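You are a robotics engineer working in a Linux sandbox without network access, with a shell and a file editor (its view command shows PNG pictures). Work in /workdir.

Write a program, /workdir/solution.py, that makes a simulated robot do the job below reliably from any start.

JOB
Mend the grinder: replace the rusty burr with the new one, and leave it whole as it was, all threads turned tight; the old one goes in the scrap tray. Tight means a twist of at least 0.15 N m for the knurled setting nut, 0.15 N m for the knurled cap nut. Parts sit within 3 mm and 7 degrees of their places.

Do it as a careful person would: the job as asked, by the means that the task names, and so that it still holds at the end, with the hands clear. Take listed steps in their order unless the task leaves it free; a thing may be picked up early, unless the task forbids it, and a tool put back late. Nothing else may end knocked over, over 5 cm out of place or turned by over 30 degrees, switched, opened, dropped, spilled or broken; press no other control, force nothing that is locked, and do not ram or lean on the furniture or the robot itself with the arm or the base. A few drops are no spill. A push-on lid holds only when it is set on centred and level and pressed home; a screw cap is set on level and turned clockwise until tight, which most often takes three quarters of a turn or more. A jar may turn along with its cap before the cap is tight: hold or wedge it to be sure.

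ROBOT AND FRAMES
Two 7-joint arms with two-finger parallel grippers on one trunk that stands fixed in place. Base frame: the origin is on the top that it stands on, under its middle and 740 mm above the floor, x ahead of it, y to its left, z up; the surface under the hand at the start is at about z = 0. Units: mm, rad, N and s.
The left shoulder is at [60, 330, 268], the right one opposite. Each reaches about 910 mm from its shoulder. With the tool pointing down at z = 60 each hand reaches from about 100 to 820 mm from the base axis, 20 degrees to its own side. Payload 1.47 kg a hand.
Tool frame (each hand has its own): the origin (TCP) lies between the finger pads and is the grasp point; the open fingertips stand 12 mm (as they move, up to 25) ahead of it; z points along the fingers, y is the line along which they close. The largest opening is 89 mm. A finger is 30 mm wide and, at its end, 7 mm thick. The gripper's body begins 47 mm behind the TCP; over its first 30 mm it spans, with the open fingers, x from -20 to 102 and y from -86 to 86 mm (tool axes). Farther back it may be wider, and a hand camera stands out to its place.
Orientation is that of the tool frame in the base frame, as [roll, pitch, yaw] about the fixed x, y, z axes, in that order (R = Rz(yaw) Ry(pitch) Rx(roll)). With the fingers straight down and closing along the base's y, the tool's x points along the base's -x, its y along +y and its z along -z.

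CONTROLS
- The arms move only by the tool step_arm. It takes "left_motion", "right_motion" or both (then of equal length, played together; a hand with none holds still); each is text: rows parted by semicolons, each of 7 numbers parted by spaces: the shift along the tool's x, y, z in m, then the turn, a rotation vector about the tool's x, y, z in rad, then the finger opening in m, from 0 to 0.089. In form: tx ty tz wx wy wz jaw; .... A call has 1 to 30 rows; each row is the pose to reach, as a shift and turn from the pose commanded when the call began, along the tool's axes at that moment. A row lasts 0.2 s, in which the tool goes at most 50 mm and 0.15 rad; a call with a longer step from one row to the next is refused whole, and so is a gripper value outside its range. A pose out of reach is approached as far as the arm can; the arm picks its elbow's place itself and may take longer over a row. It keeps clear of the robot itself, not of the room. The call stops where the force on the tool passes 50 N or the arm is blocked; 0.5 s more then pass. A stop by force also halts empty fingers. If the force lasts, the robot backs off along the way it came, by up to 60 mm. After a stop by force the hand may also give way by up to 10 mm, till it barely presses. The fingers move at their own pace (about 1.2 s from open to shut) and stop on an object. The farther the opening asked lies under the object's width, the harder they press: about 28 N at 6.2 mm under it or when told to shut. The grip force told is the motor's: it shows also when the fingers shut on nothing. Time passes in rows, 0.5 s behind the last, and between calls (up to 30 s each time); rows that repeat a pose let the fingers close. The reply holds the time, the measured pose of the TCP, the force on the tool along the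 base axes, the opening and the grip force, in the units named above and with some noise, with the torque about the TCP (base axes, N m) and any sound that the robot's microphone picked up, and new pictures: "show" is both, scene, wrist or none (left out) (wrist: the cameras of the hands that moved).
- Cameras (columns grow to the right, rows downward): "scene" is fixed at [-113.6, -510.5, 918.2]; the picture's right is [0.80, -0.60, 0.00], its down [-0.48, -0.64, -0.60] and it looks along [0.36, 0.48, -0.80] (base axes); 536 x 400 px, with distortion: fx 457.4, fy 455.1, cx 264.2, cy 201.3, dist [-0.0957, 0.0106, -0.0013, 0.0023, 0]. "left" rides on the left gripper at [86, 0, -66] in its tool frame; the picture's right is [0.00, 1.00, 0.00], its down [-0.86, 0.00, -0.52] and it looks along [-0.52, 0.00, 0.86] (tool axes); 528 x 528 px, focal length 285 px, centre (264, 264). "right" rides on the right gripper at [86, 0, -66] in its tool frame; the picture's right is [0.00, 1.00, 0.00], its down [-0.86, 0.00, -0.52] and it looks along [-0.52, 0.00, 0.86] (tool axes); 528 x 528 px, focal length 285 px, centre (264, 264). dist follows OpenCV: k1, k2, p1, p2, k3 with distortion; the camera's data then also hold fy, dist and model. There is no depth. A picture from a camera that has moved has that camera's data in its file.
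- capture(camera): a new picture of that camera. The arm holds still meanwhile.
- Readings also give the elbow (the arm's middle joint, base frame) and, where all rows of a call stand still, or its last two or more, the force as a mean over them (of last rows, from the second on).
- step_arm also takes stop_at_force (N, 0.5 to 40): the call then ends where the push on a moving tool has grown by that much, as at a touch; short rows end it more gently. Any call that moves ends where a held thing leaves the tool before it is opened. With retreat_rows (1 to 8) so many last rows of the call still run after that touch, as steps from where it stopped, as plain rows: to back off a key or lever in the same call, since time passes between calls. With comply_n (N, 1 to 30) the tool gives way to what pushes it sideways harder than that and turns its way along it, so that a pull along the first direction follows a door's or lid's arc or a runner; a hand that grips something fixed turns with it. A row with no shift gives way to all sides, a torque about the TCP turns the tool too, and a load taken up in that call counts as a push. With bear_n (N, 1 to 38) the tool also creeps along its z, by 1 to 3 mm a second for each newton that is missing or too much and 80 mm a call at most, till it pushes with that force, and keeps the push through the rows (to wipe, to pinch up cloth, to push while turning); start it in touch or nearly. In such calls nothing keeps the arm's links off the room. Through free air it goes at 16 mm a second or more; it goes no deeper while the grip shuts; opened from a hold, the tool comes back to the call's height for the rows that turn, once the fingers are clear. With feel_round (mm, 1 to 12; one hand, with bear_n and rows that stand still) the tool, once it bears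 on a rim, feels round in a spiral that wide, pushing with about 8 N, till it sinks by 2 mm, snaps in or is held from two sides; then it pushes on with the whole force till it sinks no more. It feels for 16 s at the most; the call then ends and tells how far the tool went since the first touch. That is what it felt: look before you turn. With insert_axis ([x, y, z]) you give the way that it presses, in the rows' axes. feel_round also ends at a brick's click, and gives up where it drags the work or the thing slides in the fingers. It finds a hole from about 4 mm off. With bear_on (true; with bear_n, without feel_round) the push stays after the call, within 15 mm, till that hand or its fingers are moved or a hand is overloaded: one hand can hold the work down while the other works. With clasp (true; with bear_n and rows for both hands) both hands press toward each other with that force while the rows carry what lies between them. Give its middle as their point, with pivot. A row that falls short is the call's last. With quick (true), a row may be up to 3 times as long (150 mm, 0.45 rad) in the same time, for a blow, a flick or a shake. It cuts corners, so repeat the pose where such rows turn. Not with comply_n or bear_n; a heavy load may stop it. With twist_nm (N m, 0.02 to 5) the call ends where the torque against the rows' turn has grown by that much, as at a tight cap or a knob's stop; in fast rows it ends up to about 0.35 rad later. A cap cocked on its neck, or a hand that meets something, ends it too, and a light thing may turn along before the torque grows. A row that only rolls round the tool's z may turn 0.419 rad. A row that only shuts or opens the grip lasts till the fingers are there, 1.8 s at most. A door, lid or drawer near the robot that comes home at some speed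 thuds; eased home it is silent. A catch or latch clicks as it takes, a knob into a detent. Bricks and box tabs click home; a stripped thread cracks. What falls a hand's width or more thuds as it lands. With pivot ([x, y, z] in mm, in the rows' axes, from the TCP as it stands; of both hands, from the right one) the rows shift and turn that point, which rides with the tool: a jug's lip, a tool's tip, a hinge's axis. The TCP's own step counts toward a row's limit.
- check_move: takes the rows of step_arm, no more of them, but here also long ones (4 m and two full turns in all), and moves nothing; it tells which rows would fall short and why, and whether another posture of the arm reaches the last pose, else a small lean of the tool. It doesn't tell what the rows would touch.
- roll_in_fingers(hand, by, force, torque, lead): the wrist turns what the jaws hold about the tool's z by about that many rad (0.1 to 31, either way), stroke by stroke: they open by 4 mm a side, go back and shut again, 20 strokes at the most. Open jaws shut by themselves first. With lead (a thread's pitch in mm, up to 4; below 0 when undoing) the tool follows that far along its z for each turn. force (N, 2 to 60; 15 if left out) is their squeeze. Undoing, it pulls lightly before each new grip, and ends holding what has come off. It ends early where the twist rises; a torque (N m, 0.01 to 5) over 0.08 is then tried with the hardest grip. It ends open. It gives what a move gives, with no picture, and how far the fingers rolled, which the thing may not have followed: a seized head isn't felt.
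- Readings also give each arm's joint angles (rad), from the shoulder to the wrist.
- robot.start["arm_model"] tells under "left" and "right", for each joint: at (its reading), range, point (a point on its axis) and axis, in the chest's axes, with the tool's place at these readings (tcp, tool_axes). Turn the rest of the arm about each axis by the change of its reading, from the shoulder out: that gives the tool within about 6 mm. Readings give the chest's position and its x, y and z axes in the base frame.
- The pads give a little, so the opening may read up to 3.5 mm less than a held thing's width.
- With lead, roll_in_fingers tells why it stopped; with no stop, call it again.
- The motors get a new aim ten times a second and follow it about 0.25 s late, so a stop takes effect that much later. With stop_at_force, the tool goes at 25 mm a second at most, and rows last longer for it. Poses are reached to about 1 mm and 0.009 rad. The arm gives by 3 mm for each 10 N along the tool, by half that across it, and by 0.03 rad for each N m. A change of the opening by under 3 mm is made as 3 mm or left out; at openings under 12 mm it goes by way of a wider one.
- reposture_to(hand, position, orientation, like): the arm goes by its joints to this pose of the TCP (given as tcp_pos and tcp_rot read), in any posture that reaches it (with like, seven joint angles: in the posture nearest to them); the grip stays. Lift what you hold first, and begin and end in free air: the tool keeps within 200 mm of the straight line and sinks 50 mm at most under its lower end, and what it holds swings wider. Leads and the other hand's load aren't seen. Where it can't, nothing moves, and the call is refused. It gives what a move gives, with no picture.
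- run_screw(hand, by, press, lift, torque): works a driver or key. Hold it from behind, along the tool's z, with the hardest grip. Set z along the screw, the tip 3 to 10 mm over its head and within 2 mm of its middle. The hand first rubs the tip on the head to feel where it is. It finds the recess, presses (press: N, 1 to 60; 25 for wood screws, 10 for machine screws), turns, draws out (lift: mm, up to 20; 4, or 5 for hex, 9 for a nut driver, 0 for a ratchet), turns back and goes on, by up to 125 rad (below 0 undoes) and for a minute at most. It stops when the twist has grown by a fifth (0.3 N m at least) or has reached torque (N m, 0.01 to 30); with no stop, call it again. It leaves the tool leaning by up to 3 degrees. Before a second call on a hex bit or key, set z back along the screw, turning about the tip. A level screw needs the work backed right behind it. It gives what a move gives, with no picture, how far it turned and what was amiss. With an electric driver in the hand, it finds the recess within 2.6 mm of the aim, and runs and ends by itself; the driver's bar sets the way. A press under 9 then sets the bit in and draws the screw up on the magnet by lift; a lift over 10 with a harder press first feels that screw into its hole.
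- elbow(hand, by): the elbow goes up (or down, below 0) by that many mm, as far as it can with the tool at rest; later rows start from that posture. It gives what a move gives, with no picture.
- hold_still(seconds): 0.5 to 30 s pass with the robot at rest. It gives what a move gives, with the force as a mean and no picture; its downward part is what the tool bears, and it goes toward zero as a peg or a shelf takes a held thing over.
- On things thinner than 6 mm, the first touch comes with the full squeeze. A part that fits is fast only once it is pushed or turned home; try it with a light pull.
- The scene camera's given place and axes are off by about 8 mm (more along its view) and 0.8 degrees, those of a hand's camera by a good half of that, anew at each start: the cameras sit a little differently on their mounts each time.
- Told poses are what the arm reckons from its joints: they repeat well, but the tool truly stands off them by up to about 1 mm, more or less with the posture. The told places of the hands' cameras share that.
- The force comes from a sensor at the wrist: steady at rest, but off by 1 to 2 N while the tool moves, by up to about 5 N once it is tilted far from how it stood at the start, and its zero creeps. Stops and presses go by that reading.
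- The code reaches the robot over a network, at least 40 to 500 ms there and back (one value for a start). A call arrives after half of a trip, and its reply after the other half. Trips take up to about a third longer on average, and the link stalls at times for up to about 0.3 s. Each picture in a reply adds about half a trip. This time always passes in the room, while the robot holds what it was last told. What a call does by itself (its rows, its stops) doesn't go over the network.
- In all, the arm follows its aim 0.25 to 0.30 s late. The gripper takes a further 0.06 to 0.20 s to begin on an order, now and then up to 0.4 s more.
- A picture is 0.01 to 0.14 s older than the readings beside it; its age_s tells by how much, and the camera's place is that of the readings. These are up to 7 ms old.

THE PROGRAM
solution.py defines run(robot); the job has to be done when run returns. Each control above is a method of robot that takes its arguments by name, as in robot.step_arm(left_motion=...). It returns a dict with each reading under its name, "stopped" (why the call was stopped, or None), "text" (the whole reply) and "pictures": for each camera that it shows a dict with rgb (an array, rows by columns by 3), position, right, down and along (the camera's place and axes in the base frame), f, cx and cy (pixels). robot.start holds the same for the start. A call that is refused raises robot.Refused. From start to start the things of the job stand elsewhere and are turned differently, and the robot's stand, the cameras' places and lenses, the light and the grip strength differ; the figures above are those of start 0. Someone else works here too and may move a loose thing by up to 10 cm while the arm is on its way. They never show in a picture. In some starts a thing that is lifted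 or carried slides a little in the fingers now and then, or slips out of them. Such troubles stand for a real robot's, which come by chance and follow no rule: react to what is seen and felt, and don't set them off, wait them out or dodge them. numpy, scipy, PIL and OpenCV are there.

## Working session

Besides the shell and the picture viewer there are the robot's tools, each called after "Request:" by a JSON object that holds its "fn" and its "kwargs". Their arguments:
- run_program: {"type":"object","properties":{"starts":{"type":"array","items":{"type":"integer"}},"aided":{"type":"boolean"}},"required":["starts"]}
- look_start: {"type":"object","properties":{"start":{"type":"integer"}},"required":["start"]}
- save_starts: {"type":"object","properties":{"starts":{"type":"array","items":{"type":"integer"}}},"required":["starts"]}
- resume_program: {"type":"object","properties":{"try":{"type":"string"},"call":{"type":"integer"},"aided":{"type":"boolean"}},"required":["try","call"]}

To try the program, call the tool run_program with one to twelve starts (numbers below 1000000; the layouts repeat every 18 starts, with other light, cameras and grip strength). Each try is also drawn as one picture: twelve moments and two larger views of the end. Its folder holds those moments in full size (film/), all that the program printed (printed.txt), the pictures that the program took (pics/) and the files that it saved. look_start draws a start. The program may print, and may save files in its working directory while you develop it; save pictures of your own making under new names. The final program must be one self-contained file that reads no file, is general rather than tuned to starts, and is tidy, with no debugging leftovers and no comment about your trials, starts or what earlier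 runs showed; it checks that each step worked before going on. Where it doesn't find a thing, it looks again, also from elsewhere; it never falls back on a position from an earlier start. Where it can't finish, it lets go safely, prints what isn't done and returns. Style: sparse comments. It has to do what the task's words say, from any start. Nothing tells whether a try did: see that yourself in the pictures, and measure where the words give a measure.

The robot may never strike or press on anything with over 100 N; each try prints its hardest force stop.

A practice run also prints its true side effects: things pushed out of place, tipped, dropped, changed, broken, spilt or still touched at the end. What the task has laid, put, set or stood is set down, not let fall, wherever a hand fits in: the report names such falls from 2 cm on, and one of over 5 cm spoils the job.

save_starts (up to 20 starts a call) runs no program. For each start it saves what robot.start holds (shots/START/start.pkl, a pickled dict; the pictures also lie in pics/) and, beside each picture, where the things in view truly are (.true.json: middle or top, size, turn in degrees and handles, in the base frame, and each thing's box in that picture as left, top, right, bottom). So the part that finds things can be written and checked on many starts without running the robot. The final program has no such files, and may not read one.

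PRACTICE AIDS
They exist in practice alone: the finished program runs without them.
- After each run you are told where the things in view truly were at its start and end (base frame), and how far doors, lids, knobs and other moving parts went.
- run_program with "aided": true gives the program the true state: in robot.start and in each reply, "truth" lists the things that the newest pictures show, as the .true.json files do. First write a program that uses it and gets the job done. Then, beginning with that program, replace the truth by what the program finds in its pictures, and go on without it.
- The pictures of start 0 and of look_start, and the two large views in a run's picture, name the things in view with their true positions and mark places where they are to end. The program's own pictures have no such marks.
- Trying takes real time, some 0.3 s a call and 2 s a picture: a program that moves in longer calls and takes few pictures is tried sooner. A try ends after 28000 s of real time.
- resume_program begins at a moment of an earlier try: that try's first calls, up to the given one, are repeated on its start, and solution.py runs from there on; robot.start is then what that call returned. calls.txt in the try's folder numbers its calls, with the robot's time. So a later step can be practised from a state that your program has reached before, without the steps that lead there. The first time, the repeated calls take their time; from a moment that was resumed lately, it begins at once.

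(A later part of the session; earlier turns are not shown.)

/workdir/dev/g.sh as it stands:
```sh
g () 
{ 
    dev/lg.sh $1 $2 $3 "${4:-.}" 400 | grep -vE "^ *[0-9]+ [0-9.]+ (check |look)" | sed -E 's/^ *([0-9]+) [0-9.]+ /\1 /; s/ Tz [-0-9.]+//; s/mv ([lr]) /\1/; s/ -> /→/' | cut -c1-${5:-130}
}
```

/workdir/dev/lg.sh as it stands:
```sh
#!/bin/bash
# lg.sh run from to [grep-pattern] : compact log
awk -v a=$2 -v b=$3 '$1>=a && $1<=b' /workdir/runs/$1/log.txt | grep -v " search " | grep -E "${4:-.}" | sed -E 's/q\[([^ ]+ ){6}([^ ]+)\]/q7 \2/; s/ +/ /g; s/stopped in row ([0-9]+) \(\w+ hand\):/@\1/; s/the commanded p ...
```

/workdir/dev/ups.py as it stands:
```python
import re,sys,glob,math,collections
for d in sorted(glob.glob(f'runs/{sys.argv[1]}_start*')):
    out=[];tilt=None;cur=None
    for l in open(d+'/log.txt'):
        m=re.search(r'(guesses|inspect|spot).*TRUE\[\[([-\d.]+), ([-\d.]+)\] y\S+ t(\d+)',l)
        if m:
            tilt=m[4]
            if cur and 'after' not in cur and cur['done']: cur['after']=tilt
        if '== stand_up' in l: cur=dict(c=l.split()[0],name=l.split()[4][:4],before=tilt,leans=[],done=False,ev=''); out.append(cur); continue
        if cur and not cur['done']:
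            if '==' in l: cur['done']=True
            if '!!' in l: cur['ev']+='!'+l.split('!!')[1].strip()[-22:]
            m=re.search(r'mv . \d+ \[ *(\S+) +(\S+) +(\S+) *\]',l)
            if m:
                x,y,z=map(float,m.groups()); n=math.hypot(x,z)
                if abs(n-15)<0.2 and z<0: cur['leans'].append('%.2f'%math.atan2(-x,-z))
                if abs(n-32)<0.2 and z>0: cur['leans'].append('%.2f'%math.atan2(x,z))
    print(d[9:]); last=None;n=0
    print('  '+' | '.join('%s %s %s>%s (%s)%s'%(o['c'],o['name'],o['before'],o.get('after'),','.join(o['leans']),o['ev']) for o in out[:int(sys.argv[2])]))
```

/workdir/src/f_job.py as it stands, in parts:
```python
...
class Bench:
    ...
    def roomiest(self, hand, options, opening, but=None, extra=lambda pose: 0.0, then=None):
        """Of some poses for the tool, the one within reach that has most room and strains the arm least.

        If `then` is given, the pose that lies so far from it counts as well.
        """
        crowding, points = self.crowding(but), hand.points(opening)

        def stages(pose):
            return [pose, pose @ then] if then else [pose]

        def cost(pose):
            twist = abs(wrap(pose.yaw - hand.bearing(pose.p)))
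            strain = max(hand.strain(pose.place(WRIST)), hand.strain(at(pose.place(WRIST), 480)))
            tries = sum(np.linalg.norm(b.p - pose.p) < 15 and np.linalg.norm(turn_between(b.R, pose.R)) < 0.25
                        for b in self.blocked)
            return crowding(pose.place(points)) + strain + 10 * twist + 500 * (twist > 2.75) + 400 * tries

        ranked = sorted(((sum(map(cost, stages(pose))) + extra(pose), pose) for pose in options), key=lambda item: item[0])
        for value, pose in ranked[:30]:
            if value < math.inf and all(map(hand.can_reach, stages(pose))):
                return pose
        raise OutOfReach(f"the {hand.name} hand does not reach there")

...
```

Request:
{"fn": "run_program", "kwargs": {"starts": [20,22,9,2,7,16], "aided": true}}

```text
start 20: the program ran to its end; ended at 1817 s after 849 calls; force stops 2, the hardest at 50 N; side effects: none; picture: runs/020_start20/film.png
truly, at the start (base frame, mm): hand grinder middle [179.0, -140.0, 91.0], turned -138.0 degrees; new burr middle [265.0, -378.0, 23.0], turned -90.0 degrees; brass hopper middle [179.0, -140.0, 114.0], turned -138.0 degrees; grinder crank middle [151.0, -165.0, 175.0], turned -138.0 degrees; knurled setting nut middle [179.0, -140.0, 152.0], turned -138.0 degrees; knurled cap nut middle [179.0, -140.0, 180.0], turned -138.0 degrees; rusty burr middle [179.0, -140.0, 97.0], turned -138.0 degrees; mill scrap top [248.0, 197.0, 4.0], turned -73.0 degrees; leaflet middle [545.0, -70.0, 133.0], turned -90.0 degrees; hand grinder drawer middle [167.0, -127.0, 28.0], slid to -0.0 (shut 0.0, open 60.0); checked napkin middle [498.0, -454.0, 22.0], its own corners [[586.0, -397.0, 1.0], [525.0, -505.0, 1.0], [519.0, -530.0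, 1.0], [391.0, -335.0, 1.0]], 26% lying open; spares mat middle [265.0, -378.0, 3.0], turned -90.0 degrees; scrap tray middle [248.0, 197.0, 15.0], turned -73.0 degrees
truly, at the end (base frame, mm): hand grinder middle [179.0, -140.0, 91.0], turned -138.0 degrees; new burr middle [178.0, -139.0, 97.0], turned 150.0 degrees; spacer sleeve middle [178.0, -140.0, 122.0], turned 11.0 degrees; brass hopper middle [284.0, -147.0, 51.0], turned -66.0 degrees; grinder crank middle [338.0, -242.0, 18.0], turned -37.0 degrees; knurled setting nut middle [149.0, 40.0, 6.0], turned 169.0 degrees; knurled cap nut middle [290.0, -20.0, 10.0], turned 160.0 degrees; rusty burr middle [252.0, 188.0, 21.0], turned -113.0 degrees; mill scrap top [248.0, 197.0, 4.0], turned -73.0 degrees; spares mat middle [265.0, -378.0, 3.0], turned -90.0 degrees; checked napkin middle [498.0, -454.0, 22.0], its own corners [[586.0, -397.0, 1.0], [525.0, -505.0, 1.0], [519.0, -530.0, 1.0], [391.0, -335.0, 1.0]], 26% lying open
truly, parts that move: hand grinder drawer slides from 0 (shut) to 60 (open) mm: -0 at the start, -0 to -0 on the way, 0 at the end
[('put_on', 'hopper')]
end t1817 calls 849

start 22: the program ran to its end; ended at 1963 s after 840 calls; force stops 0; side effects: none; picture: runs/020_start22/film.png
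truly, at the start (base frame, mm): hand grinder middle [200.0, 82.0, 91.0], turned -110.0 degrees; new burr middle [265.0, -178.0, 23.0], turned -90.0 degrees; spacer sleeve middle [200.0, 82.0, 122.0], turned -110.0 degrees; brass hopper middle [200.0, 82.0, 114.0], turned -110.0 degrees; grinder crank middle [187.0, 47.0, 175.0], turned -110.0 degrees; knurled setting nut middle [200.0, 82.0, 152.0], turned -110.0 degrees; knurled cap nut middle [200.0, 82.0, 180.0], turned -110.0 degrees; rusty burr middle [200.0, 82.0, 97.0], turned -110.0 degrees; mill scrap top [237.0, 390.0, 4.0], turned -77.0 degrees; leaflet middle [534.0, 105.0, 133.0], turned -86.0 degrees; scrap tray middle [237.0, 390.0, 15.0], turned -77.0 degrees
truly, at the end (base frame, mm): hand grinder middle [200.0, 82.0, 91.0], turned -110.0 degrees; new burr middle [200.0, 82.0, 97.0], turned -105.0 degrees; spacer sleeve middle [201.0, 81.0, 122.0], turned 156.0 degrees; brass hopper middle [200.0, 82.0, 114.0], turned -110.0 degrees; grinder crank middle [188.0, 47.0, 175.0], turned -109.0 degrees; knurled setting nut middle [200.0, 82.0, 152.0], turned -59.0 degrees; knurled cap nut middle [200.0, 82.0, 180.0], turned 100.0 degrees; rusty burr middle [239.0, 390.0, 21.0], turned -16.0 degrees; mill scrap top [237.0, 390.0, 4.0], turned -77.0 degrees; scrap tray middle [237.0, 390.0, 15.0], turned -77.0 degrees; yellow t-shirt middle [513.0, 491.0, 32.0], its own corners (two of the hem, then the upper outer ends) [[434.0, 487.0, 1.0], [506.0, 495.0, 1.0], [562.0, 393.0, 1.0], [459.0, 568.0, 1.0]], the middle of its top edge [597.0, 469.0, 5.0], 21% lying open
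truly, parts that move: hand grinder drawer slides from 0 (shut) to 60 (open) mm: 0 at the start, 0 to 0 on the way, 0 at the end
[]
end t1962 calls 840

start 9: the program ran to its end; ended at 794 s after 581 calls; force stops 0; side effects: none; picture: runs/020_start9/film.png
truly, at the start (base frame, mm): hand grinder middle [215.0, 86.0, 91.0], turned -161.0 degrees; new burr middle [265.0, -178.0, 23.0], turned -90.0 degrees; spacer sleeve middle [215.0, 86.0, 122.0], turned -161.0 degrees; brass hopper middle [215.0, 86.0, 114.0], turned -161.0 degrees; grinder crank middle [180.0, 73.0, 175.0], turned -161.0 degrees; knurled setting nut middle [215.0, 86.0, 152.0], turned -161.0 degrees; knurled cap nut middle [215.0, 86.0, 180.0], turned -161.0 degrees; rusty burr middle [215.0, 86.0, 97.0], turned -161.0 degrees; mill scrap top [264.0, 429.0, 4.0], turned -91.0 degrees; yellow t-shirt middle [513.0, 491.0, 32.0], its own corners (two of the hem, then the upper outer ends) [[434.0, 487.0, 1.0], [506.0, 495.0, 1.0], [562.0, 393.0, 1.0], [458.0, 568.0, 1.0]], the middle of its top edge [597.0, 469.0, 5.0], 21% lying open; scrap tray middle [264.0, 429.0, 15.0], turned -91.0 degrees; leaflet middle [520.0, 109.0, 133.0], turned -95.0 degrees
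truly, at the end (base frame, mm): 
truly, parts that move: hand grinder drawer slides from 0 (shut) to 60 (open) mm: 0 at the start, 0 to 0 on the way, 0 at the end
[('put_on', 'spacer sleeve')]
end t794 calls 581

start 2: the program ran to its end; ended at 2016 s after 974 calls; force stops 0; side effects: mill burr was dropped, not set down; mill hopper was dropped, not set down; picture: runs/020_start2/film.png
truly, at the start (base frame, mm): hand grinder middle [179.0, -140.0, 91.0], turned -138.0 degrees; new burr middle [265.0, -378.0, 23.0], turned -90.0 degrees; spacer sleeve middle [179.0, -140.0, 122.0], turned -138.0 degrees; brass hopper middle [179.0, -140.0, 114.0], turned -138.0 degrees; grinder crank middle [151.0, -165.0, 175.0], turned -138.0 degrees; knurled setting nut middle [179.0, -140.0, 152.0], turned -138.0 degrees; knurled cap nut middle [179.0, -140.0, 180.0], turned -138.0 degrees; rusty burr middle [179.0, -140.0, 97.0], turned -138.0 degrees; mill scrap top [248.0, 197.0, 4.0], turned -73.0 degrees; leaflet middle [545.0, -70.0, 133.0], turned -90.0 degrees; checked napkin middle [498.0, -454.0, 22.0], its own corners [[586.0, -397.0, 1.0], [525.0, -505.0, 1.0], [519.0, -530.0, 1.0], [391.0, -335.0, 1.0]], 26% lying open; hand grinder drawer middle [167.0, -127.0, 28.0], slid to -0.0 (shut 0.0, open 60.0); spares mat middle [265.0, -378.0, 3.0], turned -90.0 degrees
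truly, at the end (base frame, mm): hand grinder middle [179.0, -140.0, 91.0], turned -138.0 degrees; new burr middle [179.0, -139.0, 97.0], turned 179.0 degrees; spacer sleeve middle [179.0, -140.0, 122.0], turned 57.0 degrees; brass hopper middle [504.0, 209.0, 47.0], turned -34.0 degrees; grinder crank middle [353.0, -156.0, 18.0], turned -85.0 degrees; knurled setting nut middle [170.0, 40.0, 6.0], turned 172.0 degrees; knurled cap nut middle [290.0, -19.0, 10.0], turned 161.0 degrees; rusty burr middle [249.0, 197.0, 21.0], turned -41.0 degrees; mill scrap top [248.0, 197.0, 4.0], turned -73.0 degrees; spares mat middle [265.0, -378.0, 3.0], turned -90.0 degrees; yellow t-shirt middle [517.0, 292.0, 29.0], its own corners (two of the hem, then the upper outer ends) [[434.0, 287.0, 1.0], [507.0, 294.0, 1.0], [563.0, 196.0, 4.0], [458.0, 368.0, 1.0]], the middle of its top edge [600.0, 268.0, 5.0], 20% lying open; checked napkin middle [499.0, -453.0, 22.0], its own corners [[586.0, -397.0, 1.0], [525.0, -505.0, 1.0], [519.0, -530.0, 3.0], [407.0, -326.0, 1.0]], 27% lying open; scrap tray middle [248.0, 197.0, 15.0], turned -73.0 degrees
truly, parts that move: hand grinder drawer slides from 0 (shut) to 60 (open) mm: -0 at the start, -0 to -0 on the way, 0 at the end
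[('put_on', 'hopper')]
end t2016 calls 974

start 7: the program ran to its end; ended at 741 s after 379 calls; force stops 6, the hardest at 58 N; side effects: none; picture: runs/020_start7/film.png
truly, at the start (base frame, mm): hand grinder middle [261.0, 95.0, 91.0], turned -66.0 degrees; new burr middle [265.0, -178.0, 23.0], turned -90.0 degrees; spacer sleeve middle [261.0, 95.0, 122.0], turned -66.0 degrees; brass hopper middle [261.0, 95.0, 114.0], turned -66.0 degrees; grinder crank middle [276.0, 61.0, 175.0], turned -66.0 degrees; knurled setting nut middle [261.0, 95.0, 152.0], turned -66.0 degrees; knurled cap nut middle [261.0, 95.0, 180.0], turned -66.0 degrees; rusty burr middle [261.0, 95.0, 97.0], turned -66.0 degrees; mill scrap top [260.0, 378.0, 4.0], turned -88.0 degrees; yellow t-shirt middle [513.0, 491.0, 32.0], its own corners (two of the hem, then the upper outer ends) [[434.0, 487.0, 1.0], [506.0, 495.0, 1.0], [562.0, 393.0, 1.0], [458.0, 568.0, 1.0]], the middle of its top edge [597.0, 469.0, 5.0], 21% lying open; leaflet middle [521.0, 82.0, 133.0], turned -94.0 degrees; scrap tray middle [260.0, 378.0, 15.0], turned -88.0 degrees; hand grinder drawer middle [245.0, 88.0, 28.0], slid to -0.0 (shut 0.0, open 60.0)
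truly, at the end (base frame, mm): hand grinder middle [261.0, 92.0, 91.0], turned -63.0 degrees; new burr middle [261.0, 92.0, 97.0], turned 34.0 degrees; spacer sleeve middle [230.0, 1.0, 9.0], turned 113.0 degrees; brass hopper middle [129.0, 40.0, 34.0], turned -48.0 degrees; grinder crank middle [359.0, 205.0, 18.0], turned -75.0 degrees; knurled setting nut middle [329.0, -40.0, 6.0], turned -39.0 degrees; knurled cap nut middle [149.0, -39.0, 10.0], turned -64.0 degrees; rusty burr middle [265.0, 377.0, 21.0], turned 11.0 degrees; mill scrap top [260.0, 378.0, 4.0], turned -88.0 degrees; scrap tray middle [260.0, 378.0, 15.0], turned -88.0 degrees; yellow t-shirt middle [513.0, 491.0, 32.0], its own corners (two of the hem, then the upper outer ends) [[434.0, 487.0, 1.0], [506.0, 495.0, 1.0], [562.0, 393.0, 1.0], [458.0, 568.0, 1.0]], the middle of its top edge [597.0, 469.0, 5.0], 21% lying open
truly, parts that move: hand grinder drawer slides from 0 (shut) to 60 (open) mm: -0 at the start, -0 to -0 on the way, 0 at the end
[('put_on', 'spacer sleeve')]
end t741 calls 379

start 16: the program ran to its end; ended at 1902 s after 977 calls; force stops 1, the hardest at 50 N; side effects: mill nut was dropped, not set down; mill cap was dropped, not set down; mill burr was dropped, not set down; picture: runs/020_start16/film.png
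truly, at the start (base frame, mm): hand grinder middle [225.0, -205.0, 91.0], turned -65.0 degrees; new burr middle [265.0, -378.0, 23.0], turned -90.0 degrees; spacer sleeve middle [225.0, -205.0, 122.0], turned -65.0 degrees; brass hopper middle [225.0, -205.0, 114.0], turned -65.0 degrees; grinder crank middle [241.0, -239.0, 175.0], turned -65.0 degrees; knurled setting nut middle [225.0, -205.0, 152.0], turned -65.0 degrees; knurled cap nut middle [225.0, -205.0, 180.0], turned -65.0 degrees; rusty burr middle [225.0, -205.0, 97.0], turned -65.0 degrees; mill scrap top [245.0, 178.0, 4.0], turned -105.0 degrees; leaflet middle [521.0, -92.0, 133.0], turned -90.0 degrees; hand grinder drawer middle [210.0, -212.0, 28.0], slid to 0.0 (shut 0.0, open 60.0); spares mat middle [265.0, -378.0, 3.0], turned -90.0 degrees; scrap tray middle [245.0, 178.0, 15.0], turned -105.0 degrees; checked napkin middle [498.0, -454.0, 22.0], its own corners [[586.0, -397.0, 1.0], [525.0, -505.0, 1.0], [519.0, -530.0, 1.0], [391.0, -335.0, 1.0]], 26% lying open
truly, at the end (base frame, mm): hand grinder middle [225.0, -205.0, 91.0], turned -65.0 degrees; new burr middle [225.0, -205.0, 97.0], turned -30.0 degrees; spacer sleeve middle [226.0, -205.0, 122.0], turned 134.0 degrees; brass hopper middle [226.0, -205.0, 114.0], turned -65.0 degrees; grinder crank middle [242.0, -238.0, 175.0], turned -63.0 degrees; knurled setting nut middle [225.0, -205.0, 152.0], turned -44.0 degrees; knurled cap nut middle [225.0, -205.0, 180.0], turned -115.0 degrees; rusty burr middle [244.0, 175.0, 21.0], turned -104.0 degrees; mill scrap top [245.0, 178.0, 4.0], turned -105.0 degrees; spares mat middle [265.0, -378.0, 3.0], turned -90.0 degrees; yellow t-shirt middle [513.0, 291.0, 32.0], its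 own corners (two of the hem, then the upper outer ends) [[434.0, 287.0, 1.0], [506.0, 295.0, 1.0], [562.0, 193.0, 1.0], [458.0, 368.0, 1.0]], the middle of its top edge [597.0, 269.0, 5.0], 21% lying open; checked napkin middle [498.0, -454.0, 22.0], its own corners [[586.0, -397.0, 1.0], [525.0, -505.0, 1.0], [519.0, -530.0, 1.0], [391.0, -335.0, 1.0]], 26% lying open
truly, parts that move: hand grinder drawer slides from 0 (shut) to 60 (open) mm: 0 at the start, 0 to 0 on the way, 0 at the end
[]
end t1902 calls 977
```

```bash
cd /workdir; for s in 20 22 9 2 7 16; do echo -n "s$s: "; grep DROP runs/020_start$s/log.txt | awk '{printf "%s:%s ", $4, $NF}'; echo; done; python3 dev/drops.py 020 | cut -c1-120;  python3 dev/ups.py 020 24 | sed 's/left hand does not reach there/reach/g; s/ not reach there//g; s/hand does//g; s/0\.//g'
```

```text
s20: new:97 new:82 spacer:80 hopper:96 
s22: new:133 spacer:138 hopper:70 hopper:75 setting:106 crank:66 crank:132 cap:62 
s9: new:96 new:114 spacer:66 
s2: new:111 new:138 spacer:102 hopper:129 hopper:109 
s7: new:80 new:110 spacer:72 
s16: new:108 new:78 spacer:64 hopper:89 hopper:62 setting:97 crank:83 crank:118 cap:123 
start16
  c223 new (250,-401) t103 z-7 92s LIU LIP
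  c280 new (205,-14) t103 z-13 123s LIU!r LIP
  c360 space (339,-91) t90 z-4 257s LIU!m LiiIU!m LIU LiIU!r LIP
  c586 hoppe (365,48) t0 z0 68s LIP
  c613 hoppe (349,45) t0 z0 135s LIP LIP
  c661 setti (166,36) t0 z0 160s LIP
  c741 crank (220,-64) t73 z-6 137s LIU LIP
  c792 crank (383,-78) t0 z0 159s LIP!mP!mP!mPP
  c873 cap (164,61) t0 z0 211s LIP
start2
  c227 new (367,-366) t103 z-13 90s LiIU LIP
  c313 new (379,-344) t103 z-13 156s LIU LIU LIP
  c416 space (293,-231) t90 z-4 116s LIU LIP!l LIP
  c507 hoppe (421,165) t73 z-31 233s LIU LIU LIP
  c587 hoppe (504,209) t81 z-28 935s Liiiiiiiiiiiiiiiiiiiiiiii!N!o
start20
  c227 new (274,-375) t0 z6 30s LIP
  c250 new (297,-422) t103 z-7 104s LIU L!r LIP
  c335 space (342,114) t180 z0 44s LIP
  c376 hoppe (284,-147) t119 z-26 1141s Liiiii!o Liiiiiiiiiiiiiiiiiiiiiiiiiii!N!o
start22
  c215 new (251,-265) t103 z-13 210s LiiiiIU LIP!l LIP
  c361 space (131,-116) t90 z-4 109s LIU LIP
  c431 hoppe (391,-62) t0 z0 80s LIP
  c456 hoppe (394,-35) t0 z0 93s LIP
  c500 setti (265,176) t0 z0 198s LIPP
  c587 crank (108,-26) t73 z-6 253s LIU LIP!l LIPP
  c673 crank (248,200) t73 z-6 153s LIU LIP
  c740 cap (393,-7) t0 z0 235s LIP
start7
  c256 new (265,-179) t0 z6 34s LIP
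  c277 new (267,-181) t0 z6 54s LIP
  c316 space (230,1) t90 z-4 112s LiIU!oU!FU!oU!FU!FU!F!o
start9
  c228 new (274,-184) t0 z6 35s LIP
  c249 new (279,-181) t0 z6 50s LIP
  c290 space (252,-111) t90 z-4 230s LiiIU L!o L!r LIP!l LIU L!r LIU L!o L!r!o
start16
  233 new 103>0 (-1.00,45) | 294 new 103>0 (40,-1.00)!he left arm fell short | 375 spac 90>90 ()!something on their way | 413 spac 90>90 ()!something on their way | 436 spac 90>90 (-30,-30) | 517 spac 90>180 (30,-1.00)!he left arm fell short | 754 cran 73>0 (60,-65)
start2
  271 new 103>0 (40,-1.00) | 327 new 103>103 (-50,-50) | 359 new 103>0 (30,-1.00) | 426 spac 90>0 (30,-1.00) | 521 hopp 73>73 (10,10) | 550 hopp 73>0 (10,-1.00)
start20
  262 new 103>0 (40,-1.00)
start22
  282 new 103>0 (-1.00,45) | 371 spac 90>180 (30,-1.00) | 602 cran 73>0 (-00,-1.00) | 685 cran 73>0 (-70,45)
start7
  339 spac 90>None ()!s now the measured one | 345 spac 90>None ()!s now the measured one | 351 spac 90>None ()!s now the measured one | 357 spac 90>None ()!s now the measured one | 363 spac 90>None ()!s now the measured one | 369 spac 90>None ()!s now the measured one!k, tighten the cap nut
start9
  388 spac 90>180 (30,-1.00) | 510 spac 90>90 (00,-00) | 552 spac 90>None (40,-1.00)
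```

```bash
cd /workdir; source dev/g.sh; g 020_start7 336 346 . 215; echo; g 020_start9 398 420 . 190 | cut -c1-190; grep -E "!!|elbow|reposture" runs/020_start9/log.txt | tail -24 | cut -c1-150
```

```text
336 l3 [-0.1 -0.1 -107. ] 0.00→[230.9,-1.9,232.3] q7 1.35 F [0.4 -1. -0.2] o 88.8 
337 l6 [0. 0. 0.] 2.40→[230.8,-2,232.6] q7 -0.95 F [0.2 -0.6 -0.2] o 88.8 
338 l7 [0.1 -0.1 146.9] -0.00→[231,-2.2,85.5] q7 -0.92 F [0.2 -0.6 0. ] o 88.8 
339 guesses n429 0.67 [230. 0.] t89 | 0.37 [231. 1.] t11 TRUE[[230,1] y113.0 t90 z[-4,21]]
339 inspect spacer sleeve True [237.8 3.7 8.5] y-156.4 t89.5 mid [230.5 0.4 -1. ] TRUE[[230,1] y113.0 t90 z[-4,21]]
339 == stand_up spacer sleeve
340 roomiest left n14 [224.3 -2.3 30.3] tw -1.6 lean 0.3
341 l12 [2.7 6.1 -150.4] 0.72→[223.7,-2.9,236.1] q7 -1.36 F [0.5 -0.5 0.2] o 38.0 
342 l4 [49.2 -0.1 159.4] -0.00→[228.2,-8.1,95.4] q7 -1.12 F [-0.2 1.1 -2.8] o 41.2 @4 the force on the tool passed its limit at 55 N (the readings are from after the stop); 
342 !! the left arm @4 the force on the tool passed its limit at 55 N (the readings are from after the stop); 
342 == back_off 
343 l3 [0. 0. 0.] 0.00→[228.6,-10,97.9] q7 -1.13 F [0.6 -1.4 1.8] o 50.8 
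344 l20 [-29.9 -0.1 -92. ] 0.00→[228.2,-9.2,194.3] q7 -1.31 F [0.5 -0.3 0.1] o 50.8 
345 l9 [-13.4 -0. -41.1] -0.00→[227.7,-8.7,237.6] q7 -1.35 F [0.3 -0.8 0.1] o 50.8 
345 == put_on spacer sleeve
345 == stand_up spacer sleeve
346 roomiest left n14 [224.3 -2.3 30.3] tw -1.6 lean 0.3

398 roomiest left n400 [167. 228.4 21.9] tw -1.9 lean -1.0
398 parking spacer sleeve [167. 228.4 21.9] tw -1.9 crowd 19
399 l20 [12.8 -125.2 -202.6] 1.46→[219.5,33.5,234.3] q7 0.41 F [0.1 -0.4 -0.5] o 17.6 
400 l20 [-149.2 -115.9 -36.3] 1.61→[169.6,219.7,232.8] q7 -1.53 F [-0.3 -0.5 -0.3] o 17.6 
401 l6 [-141.1 8.1 94.5] 0.06→[167.2,229,63.4] q7 -1.80 F [-0.4 -0.3 -0.1] o 17.6 
402 l7 [-26.9 -0. 17.3] 0.00→[167.2,228.5,31.9] q7 -1.83 F [-0.3 -0.3 0. ] o 17.6 
403 l9 [-15.2 -0. 9.7] 0.00→[167.8,228.2,26.5] q7 -1.83 F [0.2 -0.3 0.7] o 17.6 @5 touch
404 l3 [0. 0. 0.] 0.00→[167.7,228.2,26.5] q7 -1.83 F [-0.3 -0.3 0.2] o 35.5 
405 l2 [-0. -0. -48.] 0.00→[203.8,246,52.5] q7 -1.86 F [-0.5 -0.3 0.1] o 35.5 
405 == locate spacer sleeve
406 roomiest left n7 [152.7 220.7 234. ] tw 0.0 lean -0.0
407 l20 [181.5 -0.5 -53.4] -1.51→[189.6,239.2,233.5] q7 -1.41 F [-0.2 -0.3 0.1] o 88.8 @11 the arm was blocked (arm near the robot's body); 
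407 !! the left arm @11 the arm was blocked (arm near the robot's body); 
407 == back_off 
408 l1 [2. 0. -2.2] 0.00→[189.3,239.3,236.2] q7 -1.40 F [-0.3 -0.3 -0.2] o 88.8 
408 == put_on spacer sleeve
408 == locate spacer sleeve
415 !! the left hand does not reach there
415 == back_off 
416 l1 [0. 0. -0.1] 0.00→[189.4,239.3,236.2] q7 -1.40 F [-0.3 -0.4 -0.1] o 88.8 
416 == put_on spacer sleeve
416 == locate spacer sleeve
417 elbow left [0.112,-0.878,-0.265,2.773,0.361,1.691,-2.25] 
418 l20 [-67. 50.4 -240.8] -1.68→[273,439.2,371.6] q7 -1.03 F [-0.1 -0.4 -0.5] o 88.8 
419 l6 [4.3 -44.6 -28.1] -0.38→[289.8,480,400.3] q7 -0.70 F [-0.1 -0.4 -0.1] o 88.8 
420 reposture_to left [0.899,-1.091,-0.623,2.04,-0.611,2.019,0.283] 
  97  202.6 elbow left [1.389, -0.194, -0.902, 2.646, -0.307, 0.73, -0.239] 
 151  329.9 elbow left [1.538, 0.243, -0.6, 2.274, 0.218, 0.677, -0.157] 
 173  365.8 elbow left [2.079, 0.342, -0.691, 2.005, 0.278, 0.885, -0.197] 
 190  393.6 elbow left [2.075, 0.138, -0.864, 2.424, 0.176, 0.635, -0.131] 
 212  430.4 elbow left [0.372, -0.143, -0.717, 2.564, -0.171, 1.131, -0.031] 
 228  456.9 !! dropped
 249  495.4 !! dropped
 279  545.5 elbow left [0.852, -0.209, 0.079, 2.213, 0.082, 1.573, 0.148] 
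 290  563.0 !! dropped
 407  626.8 !! the left arm stopped in row 11 (left hand): the arm was blocked (arm near the robot's body); the commanded pose is now the measured one
 415  627.6 !! the left hand does not reach there
 417  630.8 elbow left [0.112, -0.878, -0.265, 2.773, 0.361, 1.691, -2.25] 
 420  640.0 reposture_to left [0.899, -1.091, -0.623, 2.04, -0.611, 2.019, 0.283] 
 421  641.7 elbow right [-0.178, -0.675, -0.239, 2.107, -0.148, 1.693, -0.387] 
 497  681.9 !! the spacer sleeve has left the right hand
 535  727.9 !! the right arm fell short
 537  729.9 elbow right [0.789, 0.471, 0.756, 1.534, -0.33, 1.267, 1.175] 
 540  737.2 reposture_to right [0.899, -1.093, -0.625, 2.04, -0.611, 2.018, 0.281] 
 541  738.9 elbow left [-0.103, -0.686, -0.281, 2.107, -0.178, 1.698, -0.347] 
 568  780.1 !! the left arm stopped in row 12 (left hand): the arm was blocked (arm near the robot's body); the commanded pose is now the measured one
 576  780.9 !! the left hand does not reach there
 576  780.9 !! Not done: put on the spacer sleeve, put on the hopper, put on the setting nut, put on the crank, put on the cap nut, line up the crank,
 578  784.2 elbow left [-0.216, -0.876, -0.003, 2.77, 0.469, 1.787, -2.407] 
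 581  793.7 reposture_to left [0.901, -1.091, -0.627, 2.037, -0.609, 2.019, 0.288] 
```

```bash
cd /workdir && ls && wc -l src/* && cat src/a_geo.py src/b_parts.py
```

```text
__pycache__
dev
pics
runs
shots
solution.py
src
start0
v
  201 src/a_geo.py
   85 src/b_parts.py
  132 src/c_view.py
  150 src/d_find.py
  280 src/e_hand.py
  742 src/f_job.py
   72 src/z_debug.py
 1662 total
import math
from collections import namedtuple
from contextlib import suppress
from dataclasses import dataclass, replace
from itertools import product

import cv2
import numpy as np
from scipy.optimize import least_squares
from scipy.spatial.transform import Rotation

PI = math.pi
UP = np.array([0.0, 0.0, 1.0])


def wrap(angle, period=2 * PI):
    return (angle + period / 2) % period - period / 2


def turn(vector):
    return Rotation.from_rotvec(vector).as_matrix()


def rot_z(angle):
    return turn([0, 0, angle])


def rot_y(angle):
    return turn([0, angle, 0])


def at(xy, z):
    return np.array([xy[0], xy[1], z], float)


def flat_distance(a, b):
    return math.hypot(a[0] - b[0], a[1] - b[1])


class Pose(namedtuple("Pose", "p R")):
    """A frame: its origin p (mm) and its axes R."""

    def __matmul__(self, other):
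        return Pose(self.p + self.R @ other.p, self.R @ other.R)

    def inverse(self):
        return Pose(-self.R.T @ self.p, self.R.T)

    def place(self, points):
        return np.asarray(points, float) @ self.R.T + self.p

    def local(self, points):
        return (np.asarray(points, float) - self.p) @ self.R

    def nudged(self, by):
        return Pose(self.p + by[:3], turn(by[3:]) @ self.R)

    @property
    def yaw(self):
        return math.atan2(self.R[1, 0], self.R[0, 0])

    @property
    def tilt(self):
        return math.acos(np.clip(self.R[2, 2], -1, 1))


def upright(p, yaw=0.0):
    return Pose(np.array(p, float), rot_z(yaw))


def facing(heading, lean=0.0):
    """Tool axes with the fingers down and the camera toward the heading; a lean lowers the camera's side."""
    return rot_z(heading) @ rot_y(lean) @ np.diag([1.0, -1.0, -1.0])


ORIGIN = upright([0, 0, 0])


# ---------------------------------------------------------------- shapes

class Lathe:
    """A solid of revolution: a closed (radius, height) outline, outside going up."""

    def __init__(self, outline):
        self.outline = np.array(outline, float)
        mask = np.zeros((int(self.outline[:, 1].max() * 4) + 8, int(self.outline[:, 0].max() * 4) + 8), np.uint8)
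        cv2.fillPoly(mask, [np.round(self.outline * 4 + [0, 3]).astype(np.int32)], 1)
        self.mask = cv2.erode(mask, np.ones((5, 5), np.uint8)) > 0

    def contains(self, q):
        row = np.clip(q[..., 2] * 4 + 3.5, 0, self.mask.shape[0] - 1).astype(int)
        col = np.minimum(np.hypot(q[..., 0], q[..., 1]) * 4 + 0.5, self.mask.shape[1] - 1).astype(int)
        return self.mask[row, col]

    def cloud(self, spacing):
        for a, b in zip(self.outline, np.roll(self.outline, -1, 0)):
            for r, z in np.linspace(a, b, int(np.linalg.norm(b - a) / spacing) + 1, endpoint=False):
                t = np.linspace(0, 2 * PI, int(2 * PI * r / spacing) + 1, endpoint=False)
                yield np.c_[r * np.cos(t), r * np.sin(t), z + 0 * t]

    def edges(self, eye, spacing):
        reach, bearing = math.hypot(eye[0], eye[1]) + 1e-6, math.atan2(eye[1], eye[0])
        sides = np.roll(self.outline, -1, 0) - self.outline
        normals = sides[:, ::-1] * [1, -1] / np.linalg.norm(sides, axis=1)[:, None]
        for i, (r, z) in enumerate(self.outline):
            if r > 0:
                a = np.linspace(0, 2 * PI, max(16, int(2 * PI * r / spacing)), endpoint=False)
                before, after = (n[0] * (reach * np.cos(a - bearing) - r) + n[1] * (eye[2] - z) > 0
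                                 for n in (normals[i - 1], normals[i]))
                a = a[(before | after) if normals[i - 1] @ normals[i] < 0.6 else (before != after)]
                yield np.c_[r * np.cos(a), r * np.sin(a), z + 0 * a], np.c_[-np.sin(a), np.cos(a), 0 * a]
            if normals[i, 0] > 0.05:
                c = (r - normals[i, 1] * (eye[2] - z) / normals[i, 0]) / reach
                n = max(1, round(np.linalg.norm(sides[i]) / spacing))
                line = self.outline[i] + np.outer((np.arange(n) + 0.5) / n, sides[i])
                for a in (bearing + math.acos(c), bearing - math.acos(c)) if abs(c) < 1 else ():
                    spoke = np.array([[math.cos(a), math.sin(a), 0], UP])
                    yield line @ spoke, np.tile(sides[i] @ spoke / np.linalg.norm(sides[i]), (n, 1))


class Block:
    def __init__(self, low, high):
        self.low, self.high = np.array(low, float), np.array(high, float)

    def contains(self, points):
        return np.all((points > self.low + 0.5) & (points < self.high - 0.5), axis=-1)

    def cloud(self, spacing):
        axes = [np.linspace(a, b, int((b - a) / spacing) + 2) for a, b in zip(self.low, self.high)]
        grid = np.stack(np.meshgrid(*axes), -1).reshape(-1, 3)
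        yield grid[((grid == self.low) | (grid == self.high)).any(axis=1)]

    def corners(self):
        return np.array([[x, y, z] for x in (self.low[0], self.high[0])
                         for y in (self.low[1], self.high[1]) for z in (self.low[2], self.high[2])])

    def edges(self, eye, spacing):
        for k in range(3):
            n = int((self.high[k] - self.low[k]) / spacing / 1.5)
            line = np.outer((np.arange(n) + 0.5) / max(n, 1), np.eye(3)[k] * (self.high - self.low))
            for corner in self.corners():
                fronts = np.where(corner == self.low, eye < corner, eye > corner)
                if corner[k] == self.low[k] and np.delete(fronts, k).any():
                    yield corner + line, np.tile(np.eye(3)[k], (n, 1))


class Placed:
    def __init__(self, solid, pose):
        self.solid, self.pose = solid, pose

    def contains(self, points):
        return self.solid.contains(self.pose.local(points))

    def cloud(self, spacing):
        return map(self.pose.place, self.solid.cloud(spacing))

    def edges(self, eye, spacing):
        for points, tangents in self.solid.edges(self.pose.local(eye), spacing):
            yield self.pose.place(points), tangents @ self.pose.R.T


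def cloud(solids, spacing=4.0):
    """Points on the surfaces of the solids."""
    return np.vstack([points for solid in solids for points in solid.cloud(spacing)])


def visible_edges(solids, eye, spacing=2.0, hidden_by=()):
    """Points and tangents of the edges and outlines that an eye sees, in the solids' frame."""
    found = [e for solid in solids for e in solid.edges(eye, spacing)]
    points, tangents = (np.vstack(x) for x in zip(*found))
    rays = eye - points
    rays /= np.linalg.norm(rays, axis=1)[:, None]
    steps = np.r_[0, np.arange(1, 16, 1.0), np.arange(16, 130, 2.0)]
    probes = points[:, None] + rays[:, None] * steps[:, None]
    clear = ~np.any([s.contains(probes).any(axis=1) for s in (*solids, *hidden_by)], axis=0)
    return points[clear], tangents[clear]


def square(half, z0, z1):
    return Block([-half, -half, z0], [half, half, z1])


def tube(inner, outer, z0, z1):
    return Lathe([(inner, z0), (outer, z0), (outer, z1), (inner, z1)])


def fingertip(opening):
    """How far the fingertips stand ahead of the TCP."""
    return math.sqrt(55 ** 2 - (opening / 2 - 8.9) ** 2) - 29.5


def finger_blocks(opening):
    """The fingers and their links in the tool frame, padded outward."""
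    tip, gap = fingertip(opening), opening / 2
    blocks = []
    for inner, outer, half, z0, z1 in ((gap - 0.3, gap + 8.5, 16, tip - 20, tip + 1),
                                       (gap - 0.3, gap + 13, 16, tip - 45, tip - 12),
                                       (gap - 0.3, gap + 25, 19, tip - 62, tip - 36),
                                       (min(gap, 12), gap + 48, 19, -50, tip - 52)):
        blocks += [Block([-half, inner, z0], [half, outer, z1]), Block([-half, -outer, z0], [half, -inner, z1])]
    return blocks
# ---------------------------------------------------------------- the grinder and its parts

@dataclass(eq=False)
class Shape:
    core: list                  # solids round the z axis
    extras: tuple = ()
    period: float = 0.0         # the turn after which it looks the same; 0 if it is round
    rests: tuple = ()           # the turns by which it can lie fallen over
    waists: tuple = ()          # the places, with their widths, where it can be taken then
    girth: float = 45.0         # and with which opening
    ends_alike: bool = False

    @property
    def solids(self):
        return [*self.core, *self.extras]


BOX = Shape([tube(21.7, 28.6, 80, 93.5),
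             Lathe([(0, 80), (5.1, 80), (5.1, 155.7), (4.2, 156.5), (4.2, 179.6), (2.9, 181), (0, 181)])],
            (square(59.7, 0, 9), square(55.7, 72, 80)), PI / 2)
BOX_WALLS = [square(51, 0, 80)]
BOX_TOP, SHAFT_TOP, CLEAR_HEIGHT = 80.0, 181.0, 206.0
TRAY_FLOOR, MAT_TOP = 4.0, 6.0
TRAY = [Block([-65, -55, 0], [65, 55, TRAY_FLOOR])] + [Block(low, high) for s in (-63, 63) for low, high in (
    ([s - 2, -55, 0], [s + 2, 55, 26]), ([-65, s * 53 / 63 - 2, 0], [65, s * 53 / 63 + 2, 26]))]
MAT = [square(55, 0, MAT_TOP)]

SIDE, OVER = (0, PI / 2, 0), (0, PI, 0)
BURR = Shape([Lathe([(5.5, 0), (18.1, 0), (10.9, 20), (10.8, 34), (6.5, 34), (5.5, 32.5)])],
             rests=((0, 1.8, 0), OVER), waists=[((0, 0, 35.5), 21.5), ((0, 0, 0), 36)], girth=52)
SLEEVE = Shape([tube(6.4, 9.5, 0, 16)], rests=(SIDE,), waists=[((0, 0, 8), 19)], girth=38, ends_alike=True)
HOPPER = Shape([Lathe([(30, 0), (34, 0), (34, 13.5), (50, 50), (46.6, 50), (30, 13.5)]), tube(6.4, 11.8, 50, 67)],
               (Block([-48.7, -5, 50], [48.7, 5, 54.6]),), PI, ((0, 1.26, 0), (0, 2.75, 0), OVER),
               [((0, 0, 2), 68), ((0, 0, 65), 24)], 89)
SETTING_NUT = Shape([tube(5.8, 16, 0, 11)], rests=(SIDE,), waists=[((0, 0, 5.5), 32)], girth=50, ends_alike=True)
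KNOB = Lathe([(0, 4), (5.5, 4), (12.3, 23.5), (10.7, 31.6), (6.6, 35), (0, 35)])
CRANK = Shape([tube(4.8, 11, 0, 12)], (Block([10, -6, 0.5], [77, 6, 4.2]), Placed(KNOB, upright([72, 0, 0]))),
              2 * PI, ((1.28, 0, 0), (-1.28, 0, 0)), [((72, 0, 25), 24)])
CAP_NUT = Shape([Lathe([(4.8, 0), (13.1, 0), (13.1, 13), (11.5, 16), (8, 18.7), (3.5, 19.7), (0, 20), (0, 13), (4.8, 13)])],
                rests=(SIDE, OVER), waists=[((0, 0, 7), 26)])


@dataclass(eq=False)
class Part:
    name: str
    shape: Shape
    seat: float             # height of its foot in the whole grinder
    radius: float
    width: float            # between the fingers
    tip: float              # height of the fingertips over its foot
    lean: float = 0.0       # of the tool, so that the shaft passes the palm
    pitch: float = 0.0
    drag: float = 0.0       # the turn by which the nut above takes it along
    yaw: float = 0.0        # as it stands on the grinder
    home_yaw: float = None  # as it stood there at first
    pose: Pose = None       # where it was last seen loose
    lost: bool = False

    def __post_init__(self):
        self.solids = self.shape.solids
        self.points = cloud(self.solids)
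        self.middle = cloud(self.shape.core)[:, 2].max() / 2 * UP
        self.thread = 6 * self.pitch

    @property
    def seated(self):
        return upright(self.seat * UP, self.yaw)


def grinder_parts():
    return [Part("rusty burr", BURR, 80, 18, 21.5, 22, lean=0.44),
            Part("spacer sleeve", SLEEVE, 114, 9.5, 19, 2.5),
            Part("hopper", HOPPER, 80, 50, 24, 52),
            Part("setting nut", SETTING_NUT, 147, 16, 32, 1.8, pitch=1.5),
            Part("crank", CRANK, 158, 11, 22, 2.0, drag=0.13),
            Part("cap nut", CAP_NUT, 170, 13, 26, 2.0, pitch=1.25)]


def stack(parts):
    """The round solids of the grinder with these parts on it."""
    return BOX.core + [Placed(solid, part.seated) for part in parts for solid in part.shape.core]


def assembly(parts):
    return BOX.solids + [Placed(solid, part.seated) for part in parts for solid in part.solids]
```

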